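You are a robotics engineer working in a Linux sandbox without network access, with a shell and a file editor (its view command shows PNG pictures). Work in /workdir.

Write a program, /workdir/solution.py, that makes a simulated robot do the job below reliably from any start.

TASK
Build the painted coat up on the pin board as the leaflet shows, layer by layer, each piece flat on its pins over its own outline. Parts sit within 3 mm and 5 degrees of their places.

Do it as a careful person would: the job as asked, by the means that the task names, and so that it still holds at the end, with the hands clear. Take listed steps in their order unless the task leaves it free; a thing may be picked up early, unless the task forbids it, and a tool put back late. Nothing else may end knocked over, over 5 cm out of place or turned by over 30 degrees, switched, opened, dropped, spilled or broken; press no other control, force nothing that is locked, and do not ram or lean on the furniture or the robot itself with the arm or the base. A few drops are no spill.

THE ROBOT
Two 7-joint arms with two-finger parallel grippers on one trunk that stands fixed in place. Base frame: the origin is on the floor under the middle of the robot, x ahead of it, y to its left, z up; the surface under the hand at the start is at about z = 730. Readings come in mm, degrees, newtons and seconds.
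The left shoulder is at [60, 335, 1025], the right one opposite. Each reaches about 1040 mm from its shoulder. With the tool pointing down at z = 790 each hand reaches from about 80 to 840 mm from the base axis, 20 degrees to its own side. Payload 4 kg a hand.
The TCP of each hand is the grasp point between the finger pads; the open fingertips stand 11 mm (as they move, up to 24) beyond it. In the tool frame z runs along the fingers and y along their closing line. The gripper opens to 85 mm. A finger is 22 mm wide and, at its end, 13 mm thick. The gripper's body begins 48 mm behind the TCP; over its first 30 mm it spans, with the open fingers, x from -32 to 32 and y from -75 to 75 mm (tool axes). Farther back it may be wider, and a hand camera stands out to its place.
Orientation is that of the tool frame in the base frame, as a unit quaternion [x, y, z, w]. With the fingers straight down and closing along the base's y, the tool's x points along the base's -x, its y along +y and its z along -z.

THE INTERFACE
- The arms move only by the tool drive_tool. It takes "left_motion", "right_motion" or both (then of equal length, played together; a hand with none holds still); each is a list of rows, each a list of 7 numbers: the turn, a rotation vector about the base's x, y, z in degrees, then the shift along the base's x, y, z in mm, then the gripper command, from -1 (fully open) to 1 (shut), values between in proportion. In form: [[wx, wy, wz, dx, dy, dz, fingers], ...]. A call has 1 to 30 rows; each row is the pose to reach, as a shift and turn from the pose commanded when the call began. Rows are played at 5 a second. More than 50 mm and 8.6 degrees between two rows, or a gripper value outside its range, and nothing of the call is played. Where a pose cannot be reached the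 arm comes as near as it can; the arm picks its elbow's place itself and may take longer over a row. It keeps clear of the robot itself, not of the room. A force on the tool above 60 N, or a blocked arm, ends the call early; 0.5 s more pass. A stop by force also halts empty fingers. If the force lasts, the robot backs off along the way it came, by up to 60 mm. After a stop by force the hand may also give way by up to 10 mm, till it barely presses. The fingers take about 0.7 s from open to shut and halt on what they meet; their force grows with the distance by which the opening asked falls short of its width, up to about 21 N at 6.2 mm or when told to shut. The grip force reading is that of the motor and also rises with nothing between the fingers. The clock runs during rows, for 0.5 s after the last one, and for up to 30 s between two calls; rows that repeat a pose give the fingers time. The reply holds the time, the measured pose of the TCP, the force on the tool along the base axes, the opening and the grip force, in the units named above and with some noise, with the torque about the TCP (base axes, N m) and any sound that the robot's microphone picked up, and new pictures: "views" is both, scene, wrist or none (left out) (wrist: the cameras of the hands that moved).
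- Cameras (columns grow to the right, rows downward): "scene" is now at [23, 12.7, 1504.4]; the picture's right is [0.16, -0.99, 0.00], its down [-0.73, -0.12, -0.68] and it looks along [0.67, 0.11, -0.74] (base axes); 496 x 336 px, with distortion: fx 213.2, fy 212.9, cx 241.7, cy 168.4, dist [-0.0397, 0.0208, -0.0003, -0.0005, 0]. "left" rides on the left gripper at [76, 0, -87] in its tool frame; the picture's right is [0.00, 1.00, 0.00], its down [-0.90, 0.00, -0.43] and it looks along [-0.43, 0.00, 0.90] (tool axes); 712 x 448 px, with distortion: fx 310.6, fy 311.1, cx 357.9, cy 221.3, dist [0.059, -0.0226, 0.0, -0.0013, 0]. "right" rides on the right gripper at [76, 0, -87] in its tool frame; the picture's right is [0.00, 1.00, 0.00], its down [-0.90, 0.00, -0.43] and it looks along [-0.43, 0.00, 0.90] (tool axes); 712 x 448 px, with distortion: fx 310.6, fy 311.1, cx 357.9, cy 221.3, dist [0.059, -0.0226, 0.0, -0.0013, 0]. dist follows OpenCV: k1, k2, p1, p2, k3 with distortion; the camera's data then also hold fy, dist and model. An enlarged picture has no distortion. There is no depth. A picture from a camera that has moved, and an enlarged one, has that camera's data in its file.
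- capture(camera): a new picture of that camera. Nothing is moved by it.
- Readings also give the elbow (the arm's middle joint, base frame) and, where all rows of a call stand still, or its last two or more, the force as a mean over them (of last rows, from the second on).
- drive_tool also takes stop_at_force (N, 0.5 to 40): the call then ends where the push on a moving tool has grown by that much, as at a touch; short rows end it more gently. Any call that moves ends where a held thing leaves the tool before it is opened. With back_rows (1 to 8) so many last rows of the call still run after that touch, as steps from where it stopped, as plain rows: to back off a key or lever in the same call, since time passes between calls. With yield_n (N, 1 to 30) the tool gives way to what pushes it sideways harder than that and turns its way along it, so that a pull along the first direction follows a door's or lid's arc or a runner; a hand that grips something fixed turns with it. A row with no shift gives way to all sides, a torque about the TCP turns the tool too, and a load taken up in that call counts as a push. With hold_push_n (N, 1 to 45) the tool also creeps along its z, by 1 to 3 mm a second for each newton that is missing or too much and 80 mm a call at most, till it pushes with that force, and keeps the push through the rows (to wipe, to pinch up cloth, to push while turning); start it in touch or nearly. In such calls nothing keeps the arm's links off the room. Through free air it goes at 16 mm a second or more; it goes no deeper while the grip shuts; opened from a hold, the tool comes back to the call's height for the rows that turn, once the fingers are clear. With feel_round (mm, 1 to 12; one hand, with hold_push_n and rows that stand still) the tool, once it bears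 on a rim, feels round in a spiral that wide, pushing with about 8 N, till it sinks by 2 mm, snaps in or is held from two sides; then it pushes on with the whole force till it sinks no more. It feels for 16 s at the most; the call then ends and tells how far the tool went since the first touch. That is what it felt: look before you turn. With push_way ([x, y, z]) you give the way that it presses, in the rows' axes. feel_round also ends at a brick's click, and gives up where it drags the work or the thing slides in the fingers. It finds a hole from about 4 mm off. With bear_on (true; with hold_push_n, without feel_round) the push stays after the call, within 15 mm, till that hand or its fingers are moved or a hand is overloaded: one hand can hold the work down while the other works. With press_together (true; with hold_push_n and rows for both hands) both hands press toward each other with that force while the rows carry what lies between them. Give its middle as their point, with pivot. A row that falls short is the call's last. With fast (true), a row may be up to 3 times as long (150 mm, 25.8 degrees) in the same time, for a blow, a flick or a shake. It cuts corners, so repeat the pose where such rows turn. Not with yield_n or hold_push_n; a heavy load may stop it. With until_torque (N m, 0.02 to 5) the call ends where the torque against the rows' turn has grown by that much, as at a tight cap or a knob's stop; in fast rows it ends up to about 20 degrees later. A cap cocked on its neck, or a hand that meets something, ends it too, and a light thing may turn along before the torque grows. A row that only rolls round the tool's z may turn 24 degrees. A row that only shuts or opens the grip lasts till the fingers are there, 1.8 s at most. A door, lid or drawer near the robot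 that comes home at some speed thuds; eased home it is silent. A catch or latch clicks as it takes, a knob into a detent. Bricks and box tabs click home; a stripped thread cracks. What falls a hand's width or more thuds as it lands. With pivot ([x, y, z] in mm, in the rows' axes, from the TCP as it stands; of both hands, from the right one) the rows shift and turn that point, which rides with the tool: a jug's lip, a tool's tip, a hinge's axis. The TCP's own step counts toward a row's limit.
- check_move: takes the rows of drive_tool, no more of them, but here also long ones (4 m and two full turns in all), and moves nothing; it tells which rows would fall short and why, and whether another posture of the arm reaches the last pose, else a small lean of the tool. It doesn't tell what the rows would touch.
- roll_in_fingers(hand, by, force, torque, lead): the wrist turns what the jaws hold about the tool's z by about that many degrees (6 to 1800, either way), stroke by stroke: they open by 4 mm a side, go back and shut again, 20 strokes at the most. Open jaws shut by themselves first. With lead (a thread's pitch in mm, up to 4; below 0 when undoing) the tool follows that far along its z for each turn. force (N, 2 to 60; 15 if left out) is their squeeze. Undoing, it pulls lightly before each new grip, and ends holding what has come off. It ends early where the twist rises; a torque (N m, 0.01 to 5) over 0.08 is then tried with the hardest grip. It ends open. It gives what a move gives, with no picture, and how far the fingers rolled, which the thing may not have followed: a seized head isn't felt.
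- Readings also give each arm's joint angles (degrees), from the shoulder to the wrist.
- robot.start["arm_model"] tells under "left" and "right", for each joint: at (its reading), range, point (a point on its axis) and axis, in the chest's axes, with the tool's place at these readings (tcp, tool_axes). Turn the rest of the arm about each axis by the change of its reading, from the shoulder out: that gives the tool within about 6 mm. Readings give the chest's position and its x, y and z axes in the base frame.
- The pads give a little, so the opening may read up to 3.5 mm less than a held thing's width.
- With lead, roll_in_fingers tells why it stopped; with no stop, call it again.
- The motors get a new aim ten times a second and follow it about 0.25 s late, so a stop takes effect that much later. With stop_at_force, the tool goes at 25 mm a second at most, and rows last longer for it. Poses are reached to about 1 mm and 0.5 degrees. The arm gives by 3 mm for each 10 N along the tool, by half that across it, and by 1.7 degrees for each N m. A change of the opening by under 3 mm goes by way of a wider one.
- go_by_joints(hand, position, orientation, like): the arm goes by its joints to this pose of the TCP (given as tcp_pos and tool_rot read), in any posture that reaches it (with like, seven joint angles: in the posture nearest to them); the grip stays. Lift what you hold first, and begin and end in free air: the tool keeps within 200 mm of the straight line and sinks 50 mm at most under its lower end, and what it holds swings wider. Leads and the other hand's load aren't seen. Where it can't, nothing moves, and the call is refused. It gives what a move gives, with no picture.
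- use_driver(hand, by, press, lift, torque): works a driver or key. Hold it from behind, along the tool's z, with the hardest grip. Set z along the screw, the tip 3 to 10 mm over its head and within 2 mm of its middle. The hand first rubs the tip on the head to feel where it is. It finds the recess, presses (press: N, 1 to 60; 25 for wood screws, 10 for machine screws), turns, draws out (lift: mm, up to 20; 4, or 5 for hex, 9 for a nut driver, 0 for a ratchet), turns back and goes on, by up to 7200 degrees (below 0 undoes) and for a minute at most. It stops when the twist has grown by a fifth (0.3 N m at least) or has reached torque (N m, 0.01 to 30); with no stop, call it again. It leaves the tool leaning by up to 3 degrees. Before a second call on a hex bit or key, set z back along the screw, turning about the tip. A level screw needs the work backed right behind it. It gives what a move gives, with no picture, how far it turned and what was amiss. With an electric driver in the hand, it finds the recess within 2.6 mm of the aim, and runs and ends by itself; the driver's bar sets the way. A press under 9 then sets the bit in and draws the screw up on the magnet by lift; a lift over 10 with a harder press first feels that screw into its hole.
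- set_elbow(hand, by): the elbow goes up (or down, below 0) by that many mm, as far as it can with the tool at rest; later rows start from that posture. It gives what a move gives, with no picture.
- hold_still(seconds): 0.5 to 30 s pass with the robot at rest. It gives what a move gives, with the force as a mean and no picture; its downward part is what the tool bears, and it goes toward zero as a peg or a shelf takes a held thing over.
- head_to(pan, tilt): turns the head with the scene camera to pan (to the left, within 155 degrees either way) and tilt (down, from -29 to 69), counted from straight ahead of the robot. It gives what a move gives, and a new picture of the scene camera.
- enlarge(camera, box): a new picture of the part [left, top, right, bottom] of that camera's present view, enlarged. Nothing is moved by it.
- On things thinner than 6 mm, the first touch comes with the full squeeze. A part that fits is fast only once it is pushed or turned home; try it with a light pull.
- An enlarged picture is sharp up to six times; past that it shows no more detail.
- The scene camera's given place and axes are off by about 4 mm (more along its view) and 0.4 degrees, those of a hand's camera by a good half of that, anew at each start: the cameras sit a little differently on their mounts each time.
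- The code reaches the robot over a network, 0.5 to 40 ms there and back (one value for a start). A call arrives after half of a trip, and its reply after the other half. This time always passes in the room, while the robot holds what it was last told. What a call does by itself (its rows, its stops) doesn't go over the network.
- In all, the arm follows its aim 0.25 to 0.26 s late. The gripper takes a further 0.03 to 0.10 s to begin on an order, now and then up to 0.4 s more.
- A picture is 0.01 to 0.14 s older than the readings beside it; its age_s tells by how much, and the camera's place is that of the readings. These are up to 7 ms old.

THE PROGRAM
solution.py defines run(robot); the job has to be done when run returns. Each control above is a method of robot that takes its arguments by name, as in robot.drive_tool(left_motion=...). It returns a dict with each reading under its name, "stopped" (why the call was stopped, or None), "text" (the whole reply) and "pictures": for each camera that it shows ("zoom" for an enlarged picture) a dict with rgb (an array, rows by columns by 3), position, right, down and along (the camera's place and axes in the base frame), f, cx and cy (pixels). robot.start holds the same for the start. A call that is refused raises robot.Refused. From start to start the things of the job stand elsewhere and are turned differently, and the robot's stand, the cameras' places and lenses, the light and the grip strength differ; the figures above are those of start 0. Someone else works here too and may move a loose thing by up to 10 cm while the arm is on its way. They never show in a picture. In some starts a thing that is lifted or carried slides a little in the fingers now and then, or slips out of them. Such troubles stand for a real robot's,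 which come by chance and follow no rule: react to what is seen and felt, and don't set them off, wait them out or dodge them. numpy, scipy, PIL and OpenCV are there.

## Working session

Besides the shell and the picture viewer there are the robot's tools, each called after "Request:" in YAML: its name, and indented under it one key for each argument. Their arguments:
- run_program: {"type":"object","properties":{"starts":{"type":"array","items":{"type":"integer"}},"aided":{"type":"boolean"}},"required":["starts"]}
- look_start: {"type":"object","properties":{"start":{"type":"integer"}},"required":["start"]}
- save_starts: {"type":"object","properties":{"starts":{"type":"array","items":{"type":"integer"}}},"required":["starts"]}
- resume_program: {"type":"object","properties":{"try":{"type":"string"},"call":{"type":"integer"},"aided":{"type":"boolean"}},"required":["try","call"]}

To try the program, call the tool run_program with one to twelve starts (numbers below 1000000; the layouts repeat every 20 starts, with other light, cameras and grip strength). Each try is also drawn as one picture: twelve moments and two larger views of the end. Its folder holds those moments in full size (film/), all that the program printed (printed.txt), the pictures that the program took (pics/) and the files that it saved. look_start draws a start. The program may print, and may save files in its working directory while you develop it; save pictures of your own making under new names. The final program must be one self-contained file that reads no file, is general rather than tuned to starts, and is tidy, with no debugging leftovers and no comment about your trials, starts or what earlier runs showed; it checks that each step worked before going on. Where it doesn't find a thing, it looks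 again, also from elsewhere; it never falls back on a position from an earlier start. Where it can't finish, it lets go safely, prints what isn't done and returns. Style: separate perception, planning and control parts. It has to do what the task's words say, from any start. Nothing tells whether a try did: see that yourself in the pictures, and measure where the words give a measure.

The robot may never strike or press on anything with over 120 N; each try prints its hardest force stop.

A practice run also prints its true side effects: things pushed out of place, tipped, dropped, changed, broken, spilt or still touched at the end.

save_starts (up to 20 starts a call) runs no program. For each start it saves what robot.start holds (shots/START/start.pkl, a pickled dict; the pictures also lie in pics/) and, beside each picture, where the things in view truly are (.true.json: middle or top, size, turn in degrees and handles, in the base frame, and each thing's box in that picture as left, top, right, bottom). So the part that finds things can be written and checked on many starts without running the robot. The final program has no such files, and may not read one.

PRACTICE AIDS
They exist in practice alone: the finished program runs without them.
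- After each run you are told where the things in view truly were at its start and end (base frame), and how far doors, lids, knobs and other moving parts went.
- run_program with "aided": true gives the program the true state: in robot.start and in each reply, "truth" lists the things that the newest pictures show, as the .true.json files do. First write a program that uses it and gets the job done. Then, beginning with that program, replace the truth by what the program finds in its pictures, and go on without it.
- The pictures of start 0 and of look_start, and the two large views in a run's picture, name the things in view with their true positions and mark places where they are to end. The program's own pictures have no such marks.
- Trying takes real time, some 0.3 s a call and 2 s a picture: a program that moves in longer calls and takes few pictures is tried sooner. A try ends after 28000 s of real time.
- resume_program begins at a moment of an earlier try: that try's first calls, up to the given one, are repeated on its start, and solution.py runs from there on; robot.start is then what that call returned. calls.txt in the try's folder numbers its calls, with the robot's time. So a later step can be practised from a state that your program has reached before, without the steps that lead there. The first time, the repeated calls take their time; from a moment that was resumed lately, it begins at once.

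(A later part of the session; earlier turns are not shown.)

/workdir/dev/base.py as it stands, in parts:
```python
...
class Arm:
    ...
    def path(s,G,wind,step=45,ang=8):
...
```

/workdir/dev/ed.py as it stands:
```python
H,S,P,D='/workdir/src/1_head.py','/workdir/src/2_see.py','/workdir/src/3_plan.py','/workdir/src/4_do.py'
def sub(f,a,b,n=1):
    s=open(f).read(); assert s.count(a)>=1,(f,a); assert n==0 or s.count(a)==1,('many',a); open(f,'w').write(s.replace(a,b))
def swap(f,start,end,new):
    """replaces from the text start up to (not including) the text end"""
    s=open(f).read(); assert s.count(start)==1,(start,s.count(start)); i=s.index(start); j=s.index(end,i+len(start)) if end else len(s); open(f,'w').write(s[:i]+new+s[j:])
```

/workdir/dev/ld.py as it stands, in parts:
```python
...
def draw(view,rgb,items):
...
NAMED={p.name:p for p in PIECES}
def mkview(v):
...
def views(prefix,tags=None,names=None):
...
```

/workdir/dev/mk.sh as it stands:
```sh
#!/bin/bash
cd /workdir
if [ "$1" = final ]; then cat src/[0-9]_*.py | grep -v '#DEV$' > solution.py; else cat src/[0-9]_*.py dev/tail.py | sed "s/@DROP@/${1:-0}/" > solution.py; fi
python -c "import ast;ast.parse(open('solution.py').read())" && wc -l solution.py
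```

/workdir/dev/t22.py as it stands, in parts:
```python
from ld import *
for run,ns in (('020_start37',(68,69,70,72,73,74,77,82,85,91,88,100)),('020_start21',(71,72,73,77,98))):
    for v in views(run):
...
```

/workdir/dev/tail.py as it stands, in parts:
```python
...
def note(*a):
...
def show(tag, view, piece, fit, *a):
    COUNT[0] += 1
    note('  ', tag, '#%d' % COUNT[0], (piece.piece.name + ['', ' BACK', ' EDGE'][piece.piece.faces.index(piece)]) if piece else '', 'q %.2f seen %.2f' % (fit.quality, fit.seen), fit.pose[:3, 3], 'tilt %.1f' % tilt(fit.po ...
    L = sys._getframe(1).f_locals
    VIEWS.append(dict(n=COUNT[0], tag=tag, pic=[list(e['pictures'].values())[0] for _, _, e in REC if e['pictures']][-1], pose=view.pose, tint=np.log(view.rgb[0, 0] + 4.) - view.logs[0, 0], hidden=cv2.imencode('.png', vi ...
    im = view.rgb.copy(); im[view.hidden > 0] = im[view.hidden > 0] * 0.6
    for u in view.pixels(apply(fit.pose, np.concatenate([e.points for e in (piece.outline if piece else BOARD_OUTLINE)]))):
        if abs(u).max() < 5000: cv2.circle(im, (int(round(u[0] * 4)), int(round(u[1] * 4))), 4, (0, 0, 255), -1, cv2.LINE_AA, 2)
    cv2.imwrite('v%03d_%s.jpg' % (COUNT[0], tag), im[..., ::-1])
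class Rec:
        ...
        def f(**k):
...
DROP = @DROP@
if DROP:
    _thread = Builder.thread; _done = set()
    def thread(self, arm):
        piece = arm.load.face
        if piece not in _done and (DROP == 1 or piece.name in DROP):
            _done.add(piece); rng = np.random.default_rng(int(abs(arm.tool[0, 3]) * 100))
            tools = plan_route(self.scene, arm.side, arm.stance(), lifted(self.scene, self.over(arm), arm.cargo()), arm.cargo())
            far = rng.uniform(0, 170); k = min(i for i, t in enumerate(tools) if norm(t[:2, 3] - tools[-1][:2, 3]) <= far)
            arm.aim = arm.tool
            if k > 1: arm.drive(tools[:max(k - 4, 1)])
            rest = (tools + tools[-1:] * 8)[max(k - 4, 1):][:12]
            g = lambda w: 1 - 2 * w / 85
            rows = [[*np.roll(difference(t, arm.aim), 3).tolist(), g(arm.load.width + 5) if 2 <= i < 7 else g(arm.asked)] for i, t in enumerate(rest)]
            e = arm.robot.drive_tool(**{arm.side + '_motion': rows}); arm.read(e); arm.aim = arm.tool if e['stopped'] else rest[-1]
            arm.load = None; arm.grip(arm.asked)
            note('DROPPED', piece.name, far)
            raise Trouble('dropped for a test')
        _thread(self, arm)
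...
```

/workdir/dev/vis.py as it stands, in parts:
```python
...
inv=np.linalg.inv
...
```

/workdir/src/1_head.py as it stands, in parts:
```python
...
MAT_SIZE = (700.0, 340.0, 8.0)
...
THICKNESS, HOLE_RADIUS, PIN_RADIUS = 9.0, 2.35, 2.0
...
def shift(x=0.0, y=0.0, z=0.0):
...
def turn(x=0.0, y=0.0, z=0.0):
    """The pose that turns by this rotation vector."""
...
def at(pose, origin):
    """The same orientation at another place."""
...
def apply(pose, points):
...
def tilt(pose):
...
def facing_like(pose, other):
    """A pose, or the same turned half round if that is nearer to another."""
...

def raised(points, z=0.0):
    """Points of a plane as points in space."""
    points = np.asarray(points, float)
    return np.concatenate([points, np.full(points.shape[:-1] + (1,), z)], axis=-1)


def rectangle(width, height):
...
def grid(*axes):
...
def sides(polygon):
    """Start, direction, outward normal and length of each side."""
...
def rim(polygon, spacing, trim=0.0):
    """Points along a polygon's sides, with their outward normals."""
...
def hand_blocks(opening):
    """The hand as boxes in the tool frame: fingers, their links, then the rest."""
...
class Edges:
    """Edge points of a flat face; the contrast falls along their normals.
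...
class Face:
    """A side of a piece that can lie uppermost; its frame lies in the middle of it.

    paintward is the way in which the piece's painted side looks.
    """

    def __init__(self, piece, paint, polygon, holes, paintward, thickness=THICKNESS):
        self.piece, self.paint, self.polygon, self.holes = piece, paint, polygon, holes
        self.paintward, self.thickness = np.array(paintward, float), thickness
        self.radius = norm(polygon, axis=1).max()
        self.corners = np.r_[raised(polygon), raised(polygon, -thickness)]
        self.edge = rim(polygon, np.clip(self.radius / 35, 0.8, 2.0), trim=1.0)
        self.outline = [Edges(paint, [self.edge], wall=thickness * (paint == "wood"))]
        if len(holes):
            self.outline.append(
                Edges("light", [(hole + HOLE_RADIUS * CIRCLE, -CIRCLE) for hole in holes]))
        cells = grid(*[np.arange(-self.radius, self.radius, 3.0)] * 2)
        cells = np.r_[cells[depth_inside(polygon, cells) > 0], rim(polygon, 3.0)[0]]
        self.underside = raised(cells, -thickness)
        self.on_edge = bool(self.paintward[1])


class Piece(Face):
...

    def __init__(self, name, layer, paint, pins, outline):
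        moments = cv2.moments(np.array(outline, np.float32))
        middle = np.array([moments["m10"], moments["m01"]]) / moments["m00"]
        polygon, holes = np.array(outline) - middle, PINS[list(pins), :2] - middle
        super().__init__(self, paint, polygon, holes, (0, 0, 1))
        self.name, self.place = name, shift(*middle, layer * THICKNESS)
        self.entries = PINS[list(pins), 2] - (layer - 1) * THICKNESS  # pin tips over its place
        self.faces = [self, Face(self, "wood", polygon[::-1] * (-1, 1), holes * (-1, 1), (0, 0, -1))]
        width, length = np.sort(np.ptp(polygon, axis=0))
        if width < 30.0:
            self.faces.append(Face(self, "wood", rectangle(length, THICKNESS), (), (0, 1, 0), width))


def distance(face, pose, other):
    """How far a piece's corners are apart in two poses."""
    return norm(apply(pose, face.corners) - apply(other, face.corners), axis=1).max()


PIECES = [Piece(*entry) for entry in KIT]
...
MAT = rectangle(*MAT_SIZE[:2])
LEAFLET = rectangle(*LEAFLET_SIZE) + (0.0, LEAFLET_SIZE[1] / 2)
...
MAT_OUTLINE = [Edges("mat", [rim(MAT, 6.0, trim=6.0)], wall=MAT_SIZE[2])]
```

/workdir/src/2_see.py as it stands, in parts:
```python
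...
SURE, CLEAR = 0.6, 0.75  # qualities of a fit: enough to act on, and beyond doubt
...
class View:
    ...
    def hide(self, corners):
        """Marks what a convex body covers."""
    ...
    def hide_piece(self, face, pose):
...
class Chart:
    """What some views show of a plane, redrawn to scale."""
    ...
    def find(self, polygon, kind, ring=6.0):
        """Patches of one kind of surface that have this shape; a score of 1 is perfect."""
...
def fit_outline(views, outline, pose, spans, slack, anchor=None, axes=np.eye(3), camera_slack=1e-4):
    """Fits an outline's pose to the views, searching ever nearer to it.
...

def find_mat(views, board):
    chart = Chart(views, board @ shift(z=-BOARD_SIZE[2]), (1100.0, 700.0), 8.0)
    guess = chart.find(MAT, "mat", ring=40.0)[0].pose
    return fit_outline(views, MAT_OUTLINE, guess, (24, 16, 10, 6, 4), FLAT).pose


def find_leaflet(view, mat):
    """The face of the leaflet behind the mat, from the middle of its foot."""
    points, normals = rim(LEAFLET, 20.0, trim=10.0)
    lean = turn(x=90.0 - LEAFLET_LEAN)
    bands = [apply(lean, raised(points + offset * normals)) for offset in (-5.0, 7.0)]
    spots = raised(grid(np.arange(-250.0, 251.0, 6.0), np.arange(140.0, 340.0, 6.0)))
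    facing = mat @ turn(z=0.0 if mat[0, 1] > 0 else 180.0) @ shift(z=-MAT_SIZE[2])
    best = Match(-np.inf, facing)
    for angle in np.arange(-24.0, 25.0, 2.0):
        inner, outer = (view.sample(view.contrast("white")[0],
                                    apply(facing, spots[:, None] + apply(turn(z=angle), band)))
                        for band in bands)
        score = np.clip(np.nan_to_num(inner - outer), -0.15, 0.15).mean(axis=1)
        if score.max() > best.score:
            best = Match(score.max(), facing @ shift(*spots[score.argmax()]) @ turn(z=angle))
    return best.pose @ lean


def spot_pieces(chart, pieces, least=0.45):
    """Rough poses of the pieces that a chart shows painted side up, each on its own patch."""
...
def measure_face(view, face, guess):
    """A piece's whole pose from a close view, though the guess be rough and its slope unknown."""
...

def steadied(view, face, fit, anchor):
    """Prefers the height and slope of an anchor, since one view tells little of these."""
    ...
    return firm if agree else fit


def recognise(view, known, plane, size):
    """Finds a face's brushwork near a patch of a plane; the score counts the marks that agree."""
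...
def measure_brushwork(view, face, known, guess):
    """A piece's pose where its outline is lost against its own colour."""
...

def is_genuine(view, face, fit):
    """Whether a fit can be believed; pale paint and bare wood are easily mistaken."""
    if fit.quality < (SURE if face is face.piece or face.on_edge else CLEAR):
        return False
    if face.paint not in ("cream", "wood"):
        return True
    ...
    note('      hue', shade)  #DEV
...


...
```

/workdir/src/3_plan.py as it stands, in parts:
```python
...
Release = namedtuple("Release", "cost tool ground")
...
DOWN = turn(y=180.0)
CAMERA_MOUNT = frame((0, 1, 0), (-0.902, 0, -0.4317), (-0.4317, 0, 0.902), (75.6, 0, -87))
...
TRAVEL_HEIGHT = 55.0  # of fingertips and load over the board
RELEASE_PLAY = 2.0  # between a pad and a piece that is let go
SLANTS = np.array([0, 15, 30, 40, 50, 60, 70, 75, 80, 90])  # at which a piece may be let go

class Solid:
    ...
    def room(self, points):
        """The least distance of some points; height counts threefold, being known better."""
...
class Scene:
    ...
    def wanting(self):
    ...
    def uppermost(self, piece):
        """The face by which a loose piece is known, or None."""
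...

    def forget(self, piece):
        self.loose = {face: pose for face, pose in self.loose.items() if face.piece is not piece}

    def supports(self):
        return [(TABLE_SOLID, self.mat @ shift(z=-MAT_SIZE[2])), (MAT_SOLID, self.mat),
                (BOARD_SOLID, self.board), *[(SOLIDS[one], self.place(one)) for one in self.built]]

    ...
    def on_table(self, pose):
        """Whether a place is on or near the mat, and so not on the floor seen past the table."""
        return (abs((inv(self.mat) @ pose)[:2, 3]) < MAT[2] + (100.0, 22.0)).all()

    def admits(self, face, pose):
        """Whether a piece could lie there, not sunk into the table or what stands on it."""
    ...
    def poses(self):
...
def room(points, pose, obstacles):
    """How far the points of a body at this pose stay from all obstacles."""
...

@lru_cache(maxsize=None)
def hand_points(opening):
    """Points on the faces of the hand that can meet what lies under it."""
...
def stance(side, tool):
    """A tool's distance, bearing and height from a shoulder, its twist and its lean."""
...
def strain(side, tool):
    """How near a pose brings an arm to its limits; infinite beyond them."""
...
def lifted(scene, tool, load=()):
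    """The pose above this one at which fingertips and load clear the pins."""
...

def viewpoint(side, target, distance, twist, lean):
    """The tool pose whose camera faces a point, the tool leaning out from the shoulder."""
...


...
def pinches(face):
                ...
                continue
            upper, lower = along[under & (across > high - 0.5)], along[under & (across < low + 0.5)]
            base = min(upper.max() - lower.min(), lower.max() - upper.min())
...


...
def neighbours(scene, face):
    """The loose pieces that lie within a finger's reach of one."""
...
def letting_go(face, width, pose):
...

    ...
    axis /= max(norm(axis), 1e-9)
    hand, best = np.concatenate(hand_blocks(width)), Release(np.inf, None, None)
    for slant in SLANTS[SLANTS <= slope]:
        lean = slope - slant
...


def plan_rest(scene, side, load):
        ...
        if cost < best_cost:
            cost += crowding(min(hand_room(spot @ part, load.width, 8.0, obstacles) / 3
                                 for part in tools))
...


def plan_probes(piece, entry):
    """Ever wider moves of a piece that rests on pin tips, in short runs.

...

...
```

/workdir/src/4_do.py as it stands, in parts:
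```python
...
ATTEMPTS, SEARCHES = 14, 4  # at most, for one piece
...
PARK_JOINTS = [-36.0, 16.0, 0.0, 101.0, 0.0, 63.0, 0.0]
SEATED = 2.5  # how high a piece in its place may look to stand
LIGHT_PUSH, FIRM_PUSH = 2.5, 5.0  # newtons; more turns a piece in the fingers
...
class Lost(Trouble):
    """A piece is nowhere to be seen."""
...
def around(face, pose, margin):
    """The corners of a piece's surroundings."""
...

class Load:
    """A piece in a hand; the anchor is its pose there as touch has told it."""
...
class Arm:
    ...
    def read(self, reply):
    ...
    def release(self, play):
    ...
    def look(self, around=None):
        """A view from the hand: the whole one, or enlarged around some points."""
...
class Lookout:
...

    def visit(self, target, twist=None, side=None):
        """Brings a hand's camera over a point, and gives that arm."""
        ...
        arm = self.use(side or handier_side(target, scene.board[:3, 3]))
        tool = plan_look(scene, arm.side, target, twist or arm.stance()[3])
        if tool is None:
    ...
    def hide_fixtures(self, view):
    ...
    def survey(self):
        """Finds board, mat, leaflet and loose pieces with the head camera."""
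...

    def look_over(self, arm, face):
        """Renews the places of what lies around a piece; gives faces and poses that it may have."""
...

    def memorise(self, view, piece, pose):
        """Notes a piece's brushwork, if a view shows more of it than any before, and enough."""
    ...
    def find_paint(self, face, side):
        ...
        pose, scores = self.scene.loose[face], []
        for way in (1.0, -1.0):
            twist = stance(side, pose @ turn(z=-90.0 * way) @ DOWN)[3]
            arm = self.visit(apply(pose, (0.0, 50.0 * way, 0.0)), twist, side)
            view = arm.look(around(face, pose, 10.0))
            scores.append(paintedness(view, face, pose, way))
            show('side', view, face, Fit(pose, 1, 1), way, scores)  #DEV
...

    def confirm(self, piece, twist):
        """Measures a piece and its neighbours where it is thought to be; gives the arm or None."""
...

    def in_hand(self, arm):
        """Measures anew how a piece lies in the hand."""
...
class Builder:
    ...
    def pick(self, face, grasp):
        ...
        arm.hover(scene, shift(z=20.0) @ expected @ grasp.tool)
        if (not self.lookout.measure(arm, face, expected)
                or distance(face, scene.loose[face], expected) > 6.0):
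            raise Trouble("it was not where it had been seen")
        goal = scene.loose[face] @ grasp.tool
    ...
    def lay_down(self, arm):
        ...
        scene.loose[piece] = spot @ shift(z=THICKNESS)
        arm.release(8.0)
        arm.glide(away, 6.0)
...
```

View /workdir/dev/a.png

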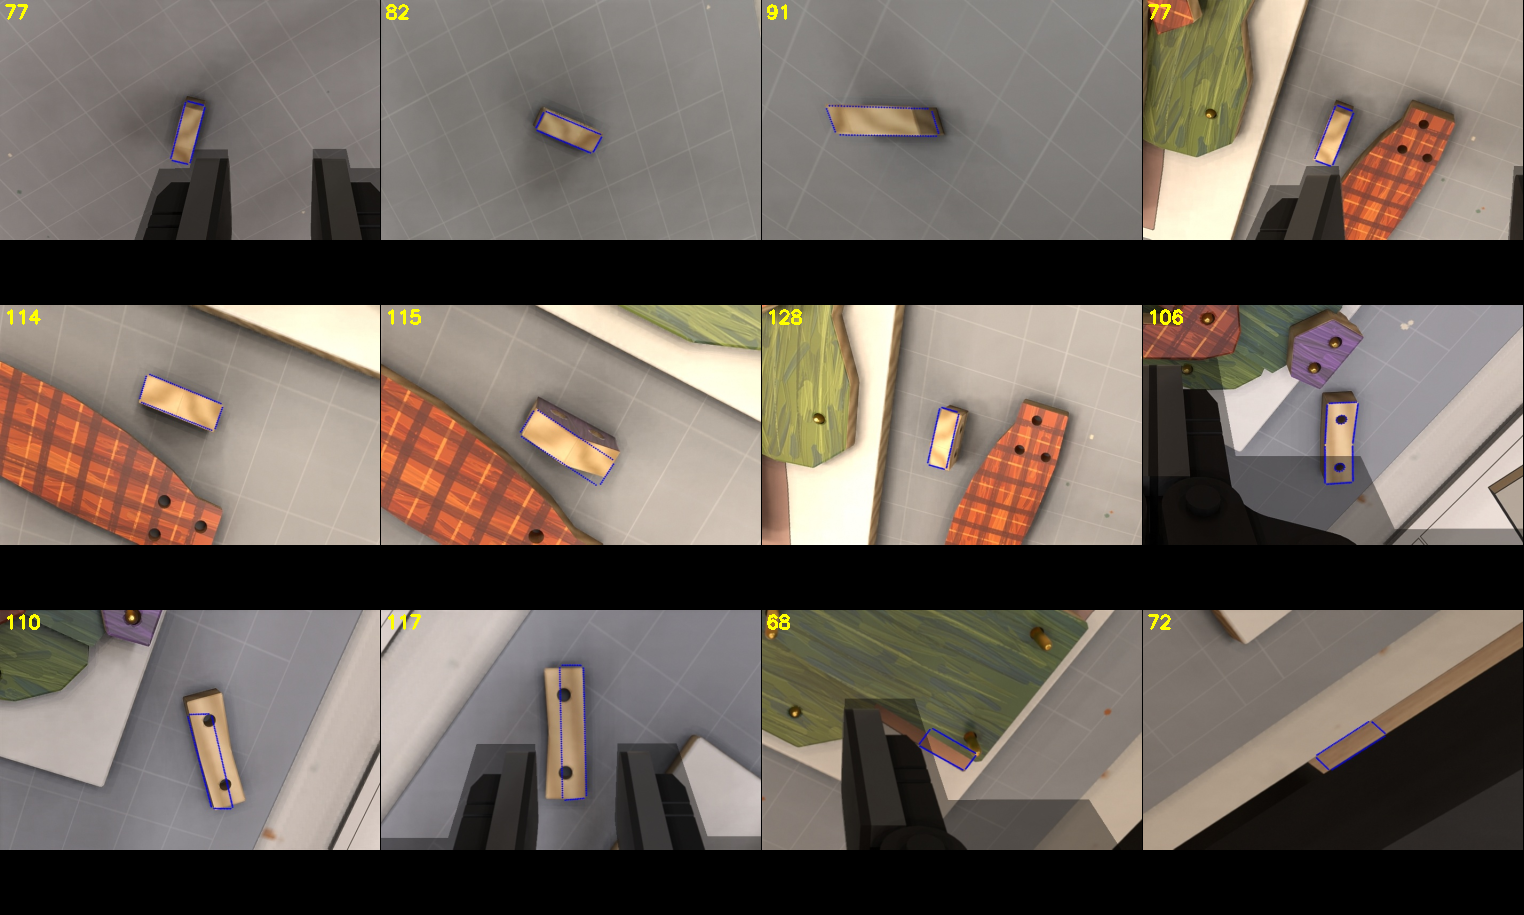

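```bash
cd /workdir && grep -hE "measure #[0-9]+ (belt|belt ties|collar) q" runs/0{18,20,21,23}*/log.txt | sed -E 's/.*#[0-9]+ (.*) q ([0-9.]+) seen ([0-9.]+).*tilt ([0-9.]+).*/\1|\2|\4/' | awk -F'|' '$2>0.55{printf "%s %s(%d)\n",$1,$2,$3}' | sort | awk '{k=$1 ($2=="ties"?"t":""); a[k]=a[k] " " $NF} END{for(k in a) print k, substr(a[k],1,330)}'
cat > dev/e24.py <<'E'
import sys; sys.path.insert(0,'/workdir/dev')
from ed import *
swap(H,'''    paintward is the way in which''','''        self.radius =''','''    paintward is the way in which the piece's painted side looks.
    """

    on_edge = False

    def __init__(self, piece, paint, polygon, holes, paintward, thickness=THICKNESS):
        self.piece, self.paint, self.polygon, self.holes = piece, paint, polygon, holes
        self.paintward, self.thickness = np.array(paintward, float), thickness
''')
swap(H,'''        self.on_edge = bool(''','''    def __init__(self, name''','''

class Stand(Face):
    """The top of a piece that stands on edge, taken as a box whose four sides count alike."""

    on_edge = True

    def __init__(self, piece, length, height):
        super().__init__(piece, "wood", rectangle(length, THICKNESS), (), (0, 1, 0), height)
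        points, normals = rim(rectangle(1.0, 1.0), 0.06, trim=0.12)
        self.outline = [Edges("wood", [(points * (length, THICKNESS), normals)], wall=height)]


class Piece(Face):
    """A piece of the coat, as its painted face."""

''')
swap(H,'''        self.faces = [self, Face(''','''def distance(''','''        back = Face(self, "wood", polygon[::-1] * (-1, 1), holes * (-1, 1), (0, 0, -1))
        self.faces = [self, back, *[Stand(self, *size) for size in standing_sizes(polygon)]]


def standing_sizes(polygon):
    """Length and height of a piece in the ways that it may stand on edge and that look unlike."""
    sizes = {}
    for start, along, normal, length in sides(cv2.convexHull(np.float32(polygon))[:, 0]):
        size = np.ptp(polygon @ along), np.ptp(polygon @ normal)
        if 3.0 < -start @ along < length - 3.0 and size[1] < 45.0:
            sizes.setdefault(round(size[0] / 2), size)
    return sizes.values()


''')
# perception
swap(S,'''def is_genuine(''','''    if face.paint not in''','''def is_genuine(view, face, fit):
    """Whether a fit can be believed; pale paint and bare wood are easily mistaken."""
    if fit.quality < (CLEAR if face.paint in ("cream", "wood") else SURE) + 0.05 * face.on_edge:
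        return False
''')
sub(S,'''def steadied(''','''def measure_stand(view, face, guess):
    """The pose of a piece on edge, from straight above."""
    return max((fit_outline([view], face.outline, guess @ turn(z=spin),
                            (6.0, 4.0, 3.0, 2.5, 2.5), (10.0, 10.0, 3.0, 0.01, 0.01, 15.0))
                for spin in (0.0, 12.0, -12.0)), key=lambda fit: fit.quality)


def steadied(''')
# planning
sub(P,'''    def forget(self, piece):''','''    def leads(self, piece):
        return [(face, self.loose[face]) for face in piece.faces if face in self.loose]

    def forget(self, piece):''')
sub(P,'''        return (abs((inv(self.mat) @ pose)[:2, 3]) < MAT[2] + (100.0, 22.0)).all()
''','''        along, across = (inv(self.mat) @ pose)[:2, 3]
        return abs(along) < MAT[2, 0] + 150.0 and across * self.mat[0, 1] > -MAT[2, 1] - 22.0
''')
swap(P,'''def viewpoint(''','''@lru_cache(maxsize=None)
def pinches''','''def viewpoint(side, target, distance, twist, lean, sight=None):
    """The tool pose whose camera faces a point, the tool leaning out from the shoulder.

    The line of sight, unless given, passes a little above the middle of the picture.
    """
    bearing = stance(side, shift(*target) @ DOWN)[1]
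    camera = turn(z=bearing) @ turn(y=-lean) @ turn(z=twist) @ DOWN @ CAMERA_MOUNT
    sight = camera[:3, :3] @ (0.0, -0.17, 0.985) if sight is None else sight
    return at(camera, target - distance * sight) @ inv(CAMERA_MOUNT)


def plan_look(scene, side, target, twist, sight=None):
    """A comfortable pose, of about this twist, for a wide look at a point; or None."""
    obstacles, options = scene.obstacles(), []
    for spin, lean in grid(np.arange(30.0, 331.0, 30.0), np.arange(-36.0, 37.0, 12.0)):
        tool = lifted(scene, viewpoint(side, target, 250.0, spin, lean, sight))
        right, down, ahead = apply(inv(tool @ CAMERA_MOUNT), target)
        if abs(right) < 0.5 * ahead and -0.55 * ahead < down < 0.05 * ahead:
            options.append((strain(side, tool) + abs(lean) / 12 + abs(spin - twist) / 60, tool))
    for cost, tool in sorted(options, key=lambda option: option[0]):
        if cost < np.inf and room(hand_points(85), tool, obstacles) > 30.0:
            return tool
    return None


''')
sub(P,'''    hand, best = np.concatenate(hand_blocks(width)), Release(np.inf, None, None)
''','''    hand = np.concatenate(hand_blocks(width) + hand_blocks(width + 2 * WIDE_PLAY))
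    best = Release(np.inf, None, None)
''')
sub(P,'''RELEASE_PLAY = 2.0  # between a pad and a piece that is let go
''','''RELEASE_PLAY, WIDE_PLAY = 2.0, 8.0  # between a pad and a piece let go on the pins, on the mat
''')
sub(P,"load.width, 8.0, obstacles","load.width, WIDE_PLAY, obstacles")
sub(D,"arm.release(8.0)","arm.release(WIDE_PLAY)")
# control
sub(D,'''    def visit(self, target, twist=None, side=None):''','''    def visit(self, target, twist=None, side=None, sight=None):''')
sub(D,'''twist or arm.stance()[3])''','''twist or arm.stance()[3], sight)''')
swap(D,'''    def look_over(self, arm, face):''','''    def memorise(''','''    def look_over(self, arm, face, pose):
        """Renews the places of what lies around a piece; gives faces and poses that it may have."""
        scene, view, piece = self.scene, arm.look(), face.piece
        self.hide_fixtures(view)
        plane = at(scene.mat, (*pose[:2, 3], scene.mat[2, 3] + THICKNESS))
        chart = Chart([view], plane, (440.0, 440.0), 1.5)
        found = spot_pieces(chart, scene.wanting(), 0.3)
        leads = [(face, pose)]
        if face.on_edge:
            leads = [(other, match.pose) for other in piece.faces[1:]
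                     for match in chart.find(other.polygon, other.paint)
                     if match.score > 0.2 and norm((match.pose - pose)[:2, 3]) < 30.0]
        if piece in found:
            leads.insert(0 if found[piece].score > SURE else 1, (piece, found[piece].pose))
        scene.loose.update({other: match.pose for other, match in found.items()
                            if match.score > SURE and scene.uppermost(other) in (other, None)})
        note('look_over', {p.name: round(m.score, 2) for p, m in found.items()})  #DEV
        for other in scene.loose.items():
            view.hide_piece(*other)
        scene.mat = fit_outline([view], MAT_OUTLINE, scene.mat, (10, 6, 3),
                                (4.0, 4.0, 0.01, 0.01, 0.01, 0.5)).pose
        return leads

    def gauge(self, view, face, guess):
        """The pose of a loose piece that fits a close view best."""
        def resting(pose):
            return self.scene.resting(face, pose, pose[:3, 3] - view.pose[:3, 3])

        if face.on_edge:
            fit = measure_stand(view, face, resting(guess))
            return fit._replace(pose=resting(fit.pose))
        fit = measure_face(view, face, guess)
        if fit.quality < CLEAR and face in self.brushwork:
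            fit = measure_brushwork(view, face, self.brushwork[face], guess)
        return steadied(view, face, fit, resting(fit.pose))

    def measure(self, arm, face, guess):
        """Renews a loose piece's pose from a close view; tells whether that worked."""
        view = arm.look(around(face, guess, 14.0))
        fit = self.gauge(view, face, guess)
        show('measure', view, face, fit)  #DEV
        if not (is_genuine(view, face, fit) and self.scene.admits(face, fit.pose)):
            return False
        self.scene.forget(face.piece)
        self.scene.loose[face] = fit.pose
        if face is face.piece and fit.quality > 0.7:
            self.memorise(view, face, fit.pose)
        return True

''')
swap(D,'''        for way in (1.0, -1.0):
            twist = stance(''','''            view = arm.look(around(face, pose, 10.0))
            scores''','''        for way in (1.0, -1.0):
            arm = self.visit(pose[:3, 3], None, side, pose[:3, :3] @ (0.0, -0.5 * way, -0.866))
''')
swap(D,'''    def confirm(self, piece, twist):''','''    def in_hand(''','''    def confirm(self, face, pose, twist):
        """Measures a piece and its neighbours where it is thought to be; gives the arm or None."""
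        scene = self.scene
        arm = self.visit(pose[:3, 3], twist, sight=DOWN[:3, 2] if face.on_edge else None)
        if not any(self.measure(arm, *lead) for lead in self.look_over(arm, face, pose)):
            scene.forget(face.piece)
            return None
        for other in neighbours(scene, scene.uppermost(face.piece)):
            if not other.on_edge:
                self.measure(arm, other, scene.loose[other])
        return arm

    def scan(self, piece, spot, twist):
        """Looks around a point for a piece that may lie any way up, on top of anything.

        Gives the faces and poses that are worth a closer look.
        """
        scene = self.scene
        arm = self.visit(spot, twist)
        view = arm.look()
        view.hide(apply(scene.leaflet, raised(LEAFLET)))
        low, offers = at(scene.mat, (*spot[:2], scene.mat[2, 3] + THICKNESS)), []
        if piece in self.brushwork:
            match = recognise(view, self.brushwork[piece], low, (520.0, 440.0))
            note('scan by brushwork', spot, match.score, match.pose[:3, 3], tilt(match.pose))  #DEV
            if match.score:
                offers.append((piece, match.pose))
        for other, pose in scene.poses().items():
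            if other.paint == piece.paint:
                view.hide_piece(other, pose)
        charts = [Chart([view], low, (560.0, 440.0), 1.5),
                  Chart([view], scene.board @ shift(z=33.0), (260.0, 320.0), 1.5)]
        for face in piece.faces[:2]:
            offers += likely_poses(scene, view, charts, [face])[:3]
        fits = []
        for face, guess in offers:
            close = arm.look(around(face, guess, 30.0))
            fits.append((face, self.gauge(close, face, guess)))
            show('lead', close, *fits[-1])  #DEV
        self.hide_fixtures(view)
        for other in scene.loose.items():
            view.hide_piece(*other)
        stands = likely_poses(scene, view, [Chart([view], low, (560.0, 440.0), 1.5)], piece.faces[2:])
        note('scan', spot, [pose[:3, 3].round() for _, pose in stands])  #DEV
        return [(face, fit.pose) for face, fit in sorted(fits, key=lambda lead: -lead[1].quality)
                if fit.quality > SURE and scene.admits(face, fit.pose)][:2] + stands[:2]

    def leads(self, piece, twist):
        """The faces and poses that a piece may have; it looks ever farther for them."""
        scene = self.scene
        for face, pose in scene.leads(piece):
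            yield face, pose
            yield from self.scan(piece, pose[:3, 3], twist)
        self.survey()
        yield from scene.leads(piece)
        for spot in apply(at(turn(z=-90.0), scene.mat[:3, 3]), raised(SEARCH_SPOTS)):
            yield from self.scan(piece, spot, twist)

    def locate(self, piece, twist):
        """Finds and measures a piece; gives the arm that saw it."""
        for face, pose in self.leads(piece, twist):
            if arm := self.confirm(face, pose, twist):
                return arm
        raise Lost("it was not found")

''')
sub(D,'''class Load:''','''def likely_poses(scene, view, charts, faces):
    """Faces and poses of the patches on the table that look like one of these, the best first."""
    offers = [(match, face) for face in faces for chart in charts
              for match in chart.find(face.polygon, face.paint) if match.score > 0.2]
    leads = []
    for (_, pose), face in sorted(offers, key=lambda offer: -offer[0].score):
        if (scene.on_table(scene.resting(face, pose, pose[:3, 3] - view.pose[:3, 3]))
                and all(norm((pose - other)[:3, 3]) > 12.0 for _, other in leads)):
            leads.append((face, pose))
    return leads


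class Load:''')
sub(D,'''SEATED =''','''SEARCH_SPOTS = [(0, 0), (-180, 0), (180, 0), (0, 150), (-220, 130), (220, 130), (-360, 0), (360, 0)]
SEATED =''')
sub(D,'''        if (not self.lookout.measure(arm, face, expected)
                or distance(face, scene.loose[face], expected) > 6.0):
''','''        if not face.on_edge and (not self.lookout.measure(arm, face, expected)
                                 or distance(face, scene.loose[face], expected) > 6.0):
''')
sub(P,'''def plan_probes(''','''def plan_probes(''')
E
python dev/e24.py; sed -i "s/\['', ' BACK', ' EDGE'\]\[piece.piece.faces.index(piece)\]/(['', ' BACK'] + [' EDGE%d' % k for k in range(9)])[piece.piece.faces.index(piece)]/" dev/tail.py
cd dev; python - <<'E'
from ld import *
for p in PIECES: print(p.name,[(round(np.ptp(f.polygon[:,0]),1),round(f.thickness,1)) for f in p.faces[2:]])
E
grep -n "facing_like\|partial" ../src/*.py
```

```text
beltt  0.82(11) 0.89(27) 0.94(10) 0.95(0) 0.95(0) 0.95(0) 0.95(0) 0.95(0) 0.95(0) 0.96(0) 0.96(0) 0.96(10) 0.96(17) 0.96(23) 0.96(24) 0.96(25) 0.97(0) 0.97(18) 0.97(31) 0.97(31) 0.98(0) 0.98(0) 0.98(0) 0.98(0) 0.98(0) 0.98(0) 0.98(0) 0.98(0) 0.98(0) 0.98(0) 0.98(0) 0.98(0) 0.98(0) 0.98(0) 0.98(18) 0.98(31) 0.98(6) 0.98(6) 0.98(6) 0.98
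belt  0.57(46) 0.58(50) 0.59(53) 0.67(54) 0.84(0) 0.92(0) 0.97(0) 0.98(0) 0.98(0) 0.98(1) 0.98(2) 0.98(28) 0.99(0) 0.99(0) 0.99(0) 0.99(0) 0.99(0) 0.99(0) 0.99(0) 0.99(0) 0.99(0) 0.99(0) 0.99(0) 0.99(0) 0.99(0) 0.99(0) 0.99(0) 0.99(0) 0.99(0) 0.99(0) 0.99(17) 0.99(17) 0.99(17) 0.99(17) 0.99(18) 0.99(19) 0.99(27) 1.00(0) 1.00(0) 1.00(
collar  0.72(21) 0.78(33) 0.89(1) 0.89(1) 0.89(1) 0.89(2) 0.89(2) 0.89(2) 0.89(3) 0.90(1) 0.90(1) 0.90(1) 0.90(1) 0.90(1) 0.90(1) 0.92(31) 0.95(0) 0.95(0) 0.95(31) 0.96(0) 0.96(0) 0.96(0) 0.96(0) 0.97(0) 0.97(0) 0.97(0) 0.98(0) 0.98(0) 0.98(0) 0.98(0) 0.98(0) 0.98(0) 0.98(0) 0.98(0) 0.98(0) 0.98(0) 0.98(0) 0.98(0) 0.98(0) 0.98(0) 0.98(
left sleeve []
right sleeve []
underlayer []
bodice [(np.float64(91.5), np.float64(44.1))]
collar [(np.float64(22.5), np.float64(28.2)), (np.float64(31.1), np.float64(26.2)), (np.float64(30.7), np.float64(26.2)), (np.float64(23.5), np.float64(28.2)), (np.float64(28.2), np.float64(22.5))]
chestnut skirt panel [(np.float64(136.1), np.float64(37.4))]
brown skirt panel [(np.float64(130.8), np.float64(34.3)), (np.float64(133.2), np.float64(36.1))]
belt [(np.float64(46.7), np.float64(14.4))]
belt ties [(np.float64(84.6), np.float64(26.0))]
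../src/1_head.py:8:from functools import cached_property, lru_cache, partial
../src/1_head.py:167:def facing_like(pose, other):
../src/4_do.py:765:        return all(self.persist(piece.name, partial(self.advance, piece), ATTEMPTS)
```

```bash
cd /workdir && cat > dev/e25.py <<'E'
import sys; sys.path.insert(0,'/workdir/dev')
from ed import *
swap(H,'''    sizes = {}
''','''def distance(''','''    sizes = []
    for start, along, normal, length in sides(cv2.convexHull(np.float32(polygon))[:, 0]):
        span, height = np.ptp(polygon @ along), np.ptp(polygon @ normal)
        stable = 3.0 < -start @ along < length - 3.0 and height < 40.0
        if stable and all(abs(span - other) > 2.0 for other, _ in sizes):
            sizes.append((span, height))
    return sizes


''')
swap(H,'''def facing_like(''','''def raised(''','')
swap(S,'''def find_mat(''','''    chart =''','''def find_mat(views, board):
    """The mat's pose, with y away from the robot."""
''')
sub(S,'''    return fit_outline(views, MAT_OUTLINE, guess, (24''','''    guess = guess @ turn(z=0.0 if guess[0, 1] > 0 else 180.0)
    return fit_outline(views, MAT_OUTLINE, guess, (24''')
sub(S,"mat @ turn(z=0.0 if mat[0, 1] > 0 else 180.0) @ shift(z=-MAT_SIZE[2])","mat @ shift(z=-MAT_SIZE[2])")
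sub(P,"across * self.mat[0, 1] >","across >")
sub(D,"apply(at(turn(z=-90.0), scene.mat[:3, 3]), raised(SEARCH_SPOTS))","apply(scene.mat, raised(SEARCH_SPOTS))")
E
python dev/e25.py; cd dev; cat > t26.py <<'E'
from ld import *
ims=[]
for run,ns,name,z in (('020_start37',(77,82,91),'collar',738),('020_start21',(77,114,115,128),'collar',738),('023_start37',(64,67,68,82,89,92),'belt',730),('023_start37',(67,92),'collar',730),('023_start23',(110,114,117,125),'belt',738)):
  for v in views(run):
    if v['n'] not in ns: continue
    w=mkview(v); out=[]
    sight=v['fit'][:3,3]-w.pose[:3,3]; sight/=norm(sight)
    ch=Chart([w],shift(*v['fit'][:2,3],747),(120,120),1.5)
    for f in NAMED[name].faces[2:]:
        ms=ch.find(f.polygon,'wood')
        if not ms: continue
        g=ms[0].pose; s=g[:3,3]-w.pose[:3,3]; g=shift(*s*(z-1+f.thickness-g[2,3])/s[2])@g
        fit=measure_stand(w,f,g); out.append((round(fit.quality,2),round(ms[0].score,2),f,fit))
    print(run,v['n'],name,'off vertical %.0f'%np.degrees(np.arccos(-sight[2])),[o[:2] for o in out])
    if out:
        b=max(out,key=lambda o:o[0]); ims.append(draw(w,w.rgb,[(b[2].outline,b[3].pose,(0,0,255))]))
E
python t26.py
```

```text
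020_start37 77 collar off vertical 30 [(np.float64(0.52), 0.58), (np.float64(0.63), 0.66), (np.float64(0.64), 0.67)]
020_start37 82 collar off vertical 21 [(np.float64(0.91), 0.51), (np.float64(0.67), 0.74), (np.float64(0.72), 0.71)]
020_start37 91 collar off vertical 40 [(np.float64(0.75), 0.45), (np.float64(0.75), 0.63), (np.float64(0.75), 0.59)]
020_start21 77 collar off vertical 30 [(np.float64(0.44), 0.48), (np.float64(0.53), 0.6), (np.float64(0.6), 0.65)]
020_start21 114 collar off vertical 2 [(np.float64(0.76), 0.48), (np.float64(0.73), 0.6), (np.float64(0.96), 0.66)]
020_start21 115 collar off vertical 17 [(np.float64(0.46), 0.42), (np.float64(0.39), 0.56), (np.float64(0.65), 0.56)]
020_start21 128 collar off vertical 25 [(np.float64(0.24), 0.21), (np.float64(0.48), 0.28), (np.float64(0.65), 0.28)]
023_start37 64 belt off vertical 16 [(np.float64(0.99), 0.66)]
023_start37 67 belt off vertical 6 [(np.float64(0.97), 0.63)]
023_start37 68 belt off vertical 15 [(np.float64(1.0), 0.66)]
023_start37 82 belt off vertical 16 [(np.float64(0.99), 0.67)]
023_start37 89 belt off vertical 15 [(np.float64(1.0), 0.66)]
023_start37 92 belt off vertical 10 [(np.float64(0.99), 0.58)]
023_start37 67 collar off vertical 6 [(np.float64(0.34), 0.54), (np.float64(0.5), 0.6), (np.float64(0.44), 0.55)]
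023_start37 92 collar off vertical 10 [(np.float64(0.5), 0.42), (np.float64(0.33), 0.45), (np.float64(0.35), 0.46)]
023_start23 110 belt off vertical 22 [(np.float64(0.7), 0.32)]
023_start23 114 belt off vertical 4 [(np.float64(0.74), 0.3)]
023_start23 117 belt off vertical 5 [(np.float64(0.74), 0.43)]
023_start23 125 belt off vertical 14 [(np.float64(0.71), 0.44)]
```

```bash
cd /workdir && python - <<'E'
s=open('dev/tail.py').read()
s=s.replace("_done = set()","_done = defaultdict(int); ATTEMPTS += 4")
s=s.replace("if piece not in _done and (DROP == 1 or piece.name in DROP):","if _done[piece] < (1 if DROP == 1 else DROP.get(piece.name, 0)):")
s=s.replace("_done.add(piece);","_done[piece] += 1;")
open('dev/tail.py','w').write(s)
E
dev/mk.sh "{'collar':3,'belt':3,'belt ties':3}"
```

```text
2070 solution.py
```

Request:
run_program:
  starts: [37,27,28,29,31,32]
  aided: true

```text
start 37: the program ran to its end; ended at 1386 s after 621 calls; force stops 0; side effects: none; picture: runs/024_start37/film.png
truly, at the start (base frame, mm): left olive sleeve middle [402.0, 338.0, 741.0], turned -39.0 degrees; right olive sleeve middle [370.0, 207.0, 742.0], turned -90.0 degrees; olive underlayer middle [370.0, 121.0, 742.0], turned -90.0 degrees; chestnut checked skirt panel middle [429.0, -160.0, 742.0], turned -76.0 degrees; brown checked skirt panel middle [330.0, -232.0, 742.0], turned -90.0 degrees; chestnut bodice middle [419.0, -350.0, 742.0], turned 106.0 degrees; violet collar middle [437.0, -249.0, 742.0], turned 21.0 degrees; cream belt ties middle [242.0, -341.0, 742.0], turned 158.0 degrees; cream belt middle [499.0, -383.0, 737.0], turned 9.0 degrees; pin board middle [380.0, -20.0, 763.0], turned -90.0 degrees; coat work mat middle [390.0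, -20.0, 734.0], turned -90.0 degrees; coat leaflet middle [706.0, -105.0, 863.0], turned -97.0 degrees
truly, at the end (base frame, mm): left olive sleeve middle [401.0, 23.0, 754.0], turned -90.0 degrees; right olive sleeve middle [401.0, -63.0, 754.0], turned -90.0 degrees; olive underlayer middle [384.0, -17.0, 763.0], turned -90.0 degrees; chestnut checked skirt panel middle [347.0, 5.0, 772.0], turned -90.0 degrees; brown checked skirt panel middle [347.0, -41.0, 772.0], turned -90.0 degrees; chestnut bodice middle [421.0, -18.0, 772.0], turned -91.0 degrees; violet collar middle [467.0, -27.0, 772.0], turned -90.0 degrees; cream belt ties middle [242.0, -341.0, 742.0], turned 158.0 degrees; cream belt middle [381.0, 24.0, 775.0], turned -43.0 degrees; pan tray leaflet middle [756.0, 690.0, 1123.0], turned 90.0 degrees
collar: dropped for a test
collar: dropped for a test
collar: dropped for a test
belt: dropped for a test
belt: it was not found
belt: it was not found
belt: it was not found
belt: it was not found
Not done: belt, belt ties
calls 621 pictures 278 cpu 414 t [1385.5]

start 27: the program ran to its end; ended at 1288 s after 676 calls; force stops 0; side effects: none; picture: runs/024_start27/film.png
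truly, at the start (base frame, mm): left olive sleeve middle [455.0, 336.0, 742.0], turned -32.0 degrees; right olive sleeve middle [430.0, 204.0, 742.0], turned 94.0 degrees; olive underlayer middle [470.0, 121.0, 742.0], turned -90.0 degrees; chestnut checked skirt panel middle [461.0, -213.0, 742.0], turned 103.0 degrees; brown checked skirt panel middle [442.0, -292.0, 742.0], turned 93.0 degrees; chestnut bodice middle [670.0, -287.0, 741.0], turned -151.0 degrees; violet collar middle [330.0, -71.0, 742.0], turned -61.0 degrees; cream belt ties middle [516.0, -435.0, 734.0], turned 116.0 degrees; cream belt middle [337.0, -303.0, 742.0], turned -68.0 degrees; pin board middle [480.0, -20.0, 763.0], turned -90.0 degrees; coat work mat middle [490.0, -20.0, 734.0], turned -90.0 degrees; coat leaflet middle [789.0, 18.0, 863.0], turned -88.0 degrees
truly, at the end (base frame, mm): left olive sleeve middle [502.0, 23.0, 754.0], turned -90.0 degrees; right olive sleeve middle [500.0, -64.0, 754.0], turned -90.0 degrees; olive underlayer middle [484.0, -18.0, 763.0], turned -90.0 degrees; chestnut checked skirt panel middle [447.0, 4.0, 772.0], turned -90.0 degrees; brown checked skirt panel middle [447.0, -41.0, 772.0], turned -90.0 degrees; chestnut bodice middle [520.0, -18.0, 772.0], turned -90.0 degrees; violet collar middle [567.0, -28.0, 772.0], turned -90.0 degrees; cream belt ties middle [454.0, -7.0, 781.0], turned -90.0 degrees; cream belt middle [504.0, -20.0, 781.0], turned -90.0 degrees
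collar: dropped for a test
collar: dropped for a test
collar: dropped for a test
brown skirt panel: it was not seen on its pins
belt: dropped for a test
belt: dropped for a test
belt: dropped for a test
belt ties: dropped for a test
belt ties: dropped for a test
belt ties: row 1 steps farther than a row can; nothing moved
The coat is built.
calls 675 pictures 246 cpu 240 t [1288.1]

start 28: the program ran to its end; ended at 1962 s after 889 calls; force stops 2, the hardest at 67 N; side effects: none; picture: runs/024_start28/film.png
truly, at the start (base frame, mm): left olive sleeve middle [415.0, 232.0, 742.0], turned 11.0 degrees; right olive sleeve middle [420.0, 107.0, 742.0], turned -90.0 degrees; olive underlayer middle [420.0, 21.0, 742.0], turned -90.0 degrees; chestnut checked skirt panel middle [469.0, -295.0, 742.0], turned -120.0 degrees; brown checked skirt panel middle [563.0, -416.0, 742.0], turned 68.0 degrees; chestnut bodice middle [579.0, -197.0, 742.0], turned -90.0 degrees; violet collar middle [373.0, -346.0, 742.0], turned -106.0 degrees; cream belt ties middle [362.0, -477.0, 741.0], turned -41.0 degrees; cream belt middle [329.0, -254.0, 742.0], turned -68.0 degrees; pin board middle [430.0, -120.0, 763.0], turned -90.0 degrees; coat work mat middle [440.0, -120.0, 734.0], turned -90.0 degrees; coat leaflet middle [749.0, -124.0, 863.0], turned -98.0 degrees
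truly, at the end (base frame, mm): left olive sleeve middle [452.0, -77.0, 754.0], turned -90.0 degrees; right olive sleeve middle [451.0, -164.0, 754.0], turned -90.0 degrees; olive underlayer middle [434.0, -118.0, 763.0], turned -90.0 degrees; chestnut checked skirt panel middle [397.0, -96.0, 772.0], turned -90.0 degrees; brown checked skirt panel middle [397.0, -141.0, 772.0], turned -90.0 degrees; chestnut bodice middle [471.0, -118.0, 772.0], turned -90.0 degrees; violet collar middle [518.0, -127.0, 772.0], turned -90.0 degrees; cream belt ties middle [362.0, -477.0, 741.0], turned -42.0 degrees; cream belt middle [426.0, -9.0, 761.0], turned -151.0 degrees; pan tray leaflet middle [806.0, 590.0, 1123.0], turned 90.0 degrees
collar: dropped for a test
collar: dropped for a test
collar: dropped for a test
belt: dropped for a test
belt: it was not found
belt: the left arm did not get where it was sent
belt: the left arm did not get where it was sent
belt: it was not found
belt: the left arm did not get where it was sent
belt: the left arm did not get where it was sent
belt: it was not found
belt: the left arm did not get where it was sent
belt: the left arm did not get where it was sent
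belt: it was not found
Not done: belt, belt ties
calls 889 pictures 429 cpu 669 t [1962.3]

start 29: the program ran to its end; ended at 1404 s after 661 calls; force stops 0; side effects: none; picture: runs/024_start29/film.png
truly, at the start (base frame, mm): left olive sleeve middle [331.0, 455.0, 740.0], turned -54.0 degrees; right olive sleeve middle [370.0, 307.0, 742.0], turned -90.0 degrees; olive underlayer middle [370.0, 221.0, 742.0], turned -90.0 degrees; chestnut checked skirt panel middle [330.0, -55.0, 742.0], turned -90.0 degrees; brown checked skirt panel middle [330.0, -132.0, 742.0], turned -90.0 degrees; chestnut bodice middle [545.0, -182.0, 742.0], turned 16.0 degrees; violet collar middle [504.0, -87.0, 742.0], turned -114.0 degrees; cream belt ties middle [462.0, -324.0, 734.0], turned -155.0 degrees; cream belt middle [353.0, -264.0, 742.0], turned -35.0 degrees; coat leaflet middle [709.0, 165.0, 863.0], turned -98.0 degrees; pin board middle [380.0, 80.0, 763.0], turned -90.0 degrees; coat work mat middle [390.0, 80.0, 734.0], turned -90.0 degrees
truly, at the end (base frame, mm): left olive sleeve middle [402.0, 123.0, 754.0], turned -90.0 degrees; right olive sleeve middle [401.0, 36.0, 754.0], turned -90.0 degrees; olive underlayer middle [384.0, 82.0, 763.0], turned -90.0 degrees; chestnut checked skirt panel middle [347.0, 105.0, 772.0], turned -90.0 degrees; brown checked skirt panel middle [347.0, 59.0, 772.0], turned -90.0 degrees; chestnut bodice middle [421.0, 81.0, 772.0], turned -90.0 degrees; violet collar middle [467.0, 73.0, 772.0], turned -90.0 degrees; cream belt ties middle [462.0, -324.0, 734.0], turned -155.0 degrees; cream belt middle [396.0, 68.0, 784.0], turned -105.0 degrees
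collar: dropped for a test
collar: dropped for a test
collar: dropped for a test
belt: dropped for a test
belt: dropped for a test
belt: dropped for a test
belt: it was not found
belt: the left arm did not get where it was sent
belt: it was not found
belt: it was not found
belt: it was not found
Not done: belt, belt ties
calls 661 pictures 298 cpu 412 t [1404.1]

start 31: the program ran to its end; ended at 1141 s after 605 calls; force stops 0; side effects: none; picture: runs/024_start31/film.png
truly, at the start (base frame, mm): left olive sleeve middle [445.0, 220.0, 742.0], turned 14.0 degrees; right olive sleeve middle [470.0, 107.0, 742.0], turned -90.0 degrees; olive underlayer middle [470.0, 21.0, 742.0], turned -90.0 degrees; chestnut checked skirt panel middle [430.0, -255.0, 742.0], turned -90.0 degrees; brown checked skirt panel middle [507.0, -426.0, 742.0], turned -16.0 degrees; chestnut bodice middle [610.0, -349.0, 742.0], turned -132.0 degrees; violet collar middle [644.0, -250.0, 742.0], turned -95.0 degrees; cream belt ties middle [424.0, -484.0, 741.0], turned 4.0 degrees; cream belt middle [352.0, -420.0, 742.0], turned 54.0 degrees; pin board middle [480.0, -120.0, 763.0], turned -90.0 degrees; coat work mat middle [490.0, -120.0, 734.0], turned -90.0 degrees
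truly, at the end (base frame, mm): left olive sleeve middle [502.0, -77.0, 754.0], turned -90.0 degrees; right olive sleeve middle [501.0, -163.0, 754.0], turned -90.0 degrees; olive underlayer middle [484.0, -118.0, 763.0], turned -90.0 degrees; chestnut checked skirt panel middle [447.0, -95.0, 772.0], turned -90.0 degrees; brown checked skirt panel middle [447.0, -139.0, 779.0], turned -92.0 degrees; chestnut bodice middle [520.0, -118.0, 772.0], turned -89.0 degrees; violet collar middle [567.0, -127.0, 772.0], turned -91.0 degrees; cream belt ties middle [454.0, -107.0, 781.0], turned -90.0 degrees; cream belt middle [505.0, -119.0, 782.0], turned -90.0 degrees
right sleeve: it slipped out of the fingers
collar: dropped for a test
collar: dropped for a test
collar: dropped for a test
belt: dropped for a test
belt: dropped for a test
belt: dropped for a test
belt ties: dropped for a test
belt ties: row 1 steps farther than a row can; nothing moved
belt ties: dropped for a test
The coat is built.
calls 604 pictures 215 cpu 226 t [1141.0]

start 32: the program ran to its end; ended at 1193 s after 494 calls; force stops 0; side effects: none; picture: runs/024_start32/film.png
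truly, at the start (base frame, mm): left olive sleeve middle [436.0, 317.0, 742.0], turned -171.0 degrees; right olive sleeve middle [470.0, 207.0, 742.0], turned -90.0 degrees; olive underlayer middle [470.0, 121.0, 742.0], turned -90.0 degrees; chestnut checked skirt panel middle [623.0, -389.0, 738.0], turned 95.0 degrees; brown checked skirt panel middle [446.0, -154.0, 742.0], turned 93.0 degrees; chestnut bodice middle [624.0, -174.0, 742.0], turned 97.0 degrees; violet collar middle [609.0, 91.0, 742.0], turned -149.0 degrees; cream belt ties middle [379.0, -376.0, 740.0], turned -113.0 degrees; cream belt middle [529.0, -269.0, 742.0], turned -77.0 degrees; pin board middle [480.0, -20.0, 763.0], turned -90.0 degrees; coat work mat middle [490.0, -20.0, 734.0], turned -90.0 degrees; coat leaflet middle [809.0, 24.0, 863.0], turned -79.0 degrees
truly, at the end (base frame, mm): left olive sleeve middle [502.0, 23.0, 754.0], turned -90.0 degrees; right olive sleeve middle [501.0, -63.0, 754.0], turned -90.0 degrees; olive underlayer middle [484.0, -18.0, 763.0], turned -90.0 degrees; chestnut checked skirt panel middle [623.0, -389.0, 738.0], turned 95.0 degrees; brown checked skirt panel middle [446.0, -154.0, 742.0], turned 93.0 degrees; chestnut bodice middle [521.0, -18.0, 772.0], turned -90.0 degrees; cream belt ties middle [379.0, -376.0, 740.0], turned -113.0 degrees; cream belt middle [529.0, -269.0, 742.0], turned -77.0 degrees
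bodice: a finger met something beside it
collar: dropped for a test
collar: it slipped out of the fingers
collar: it was not where it had been seen
collar: it was not where it had been seen
collar: dropped for a test
collar: it was not found
collar: it was not found
collar: it was not found
collar: it was not found
Not done: collar, chestnut skirt panel, brown skirt panel, belt, belt ties
calls 494 pictures 227 cpu 386 t [1192.6]
```

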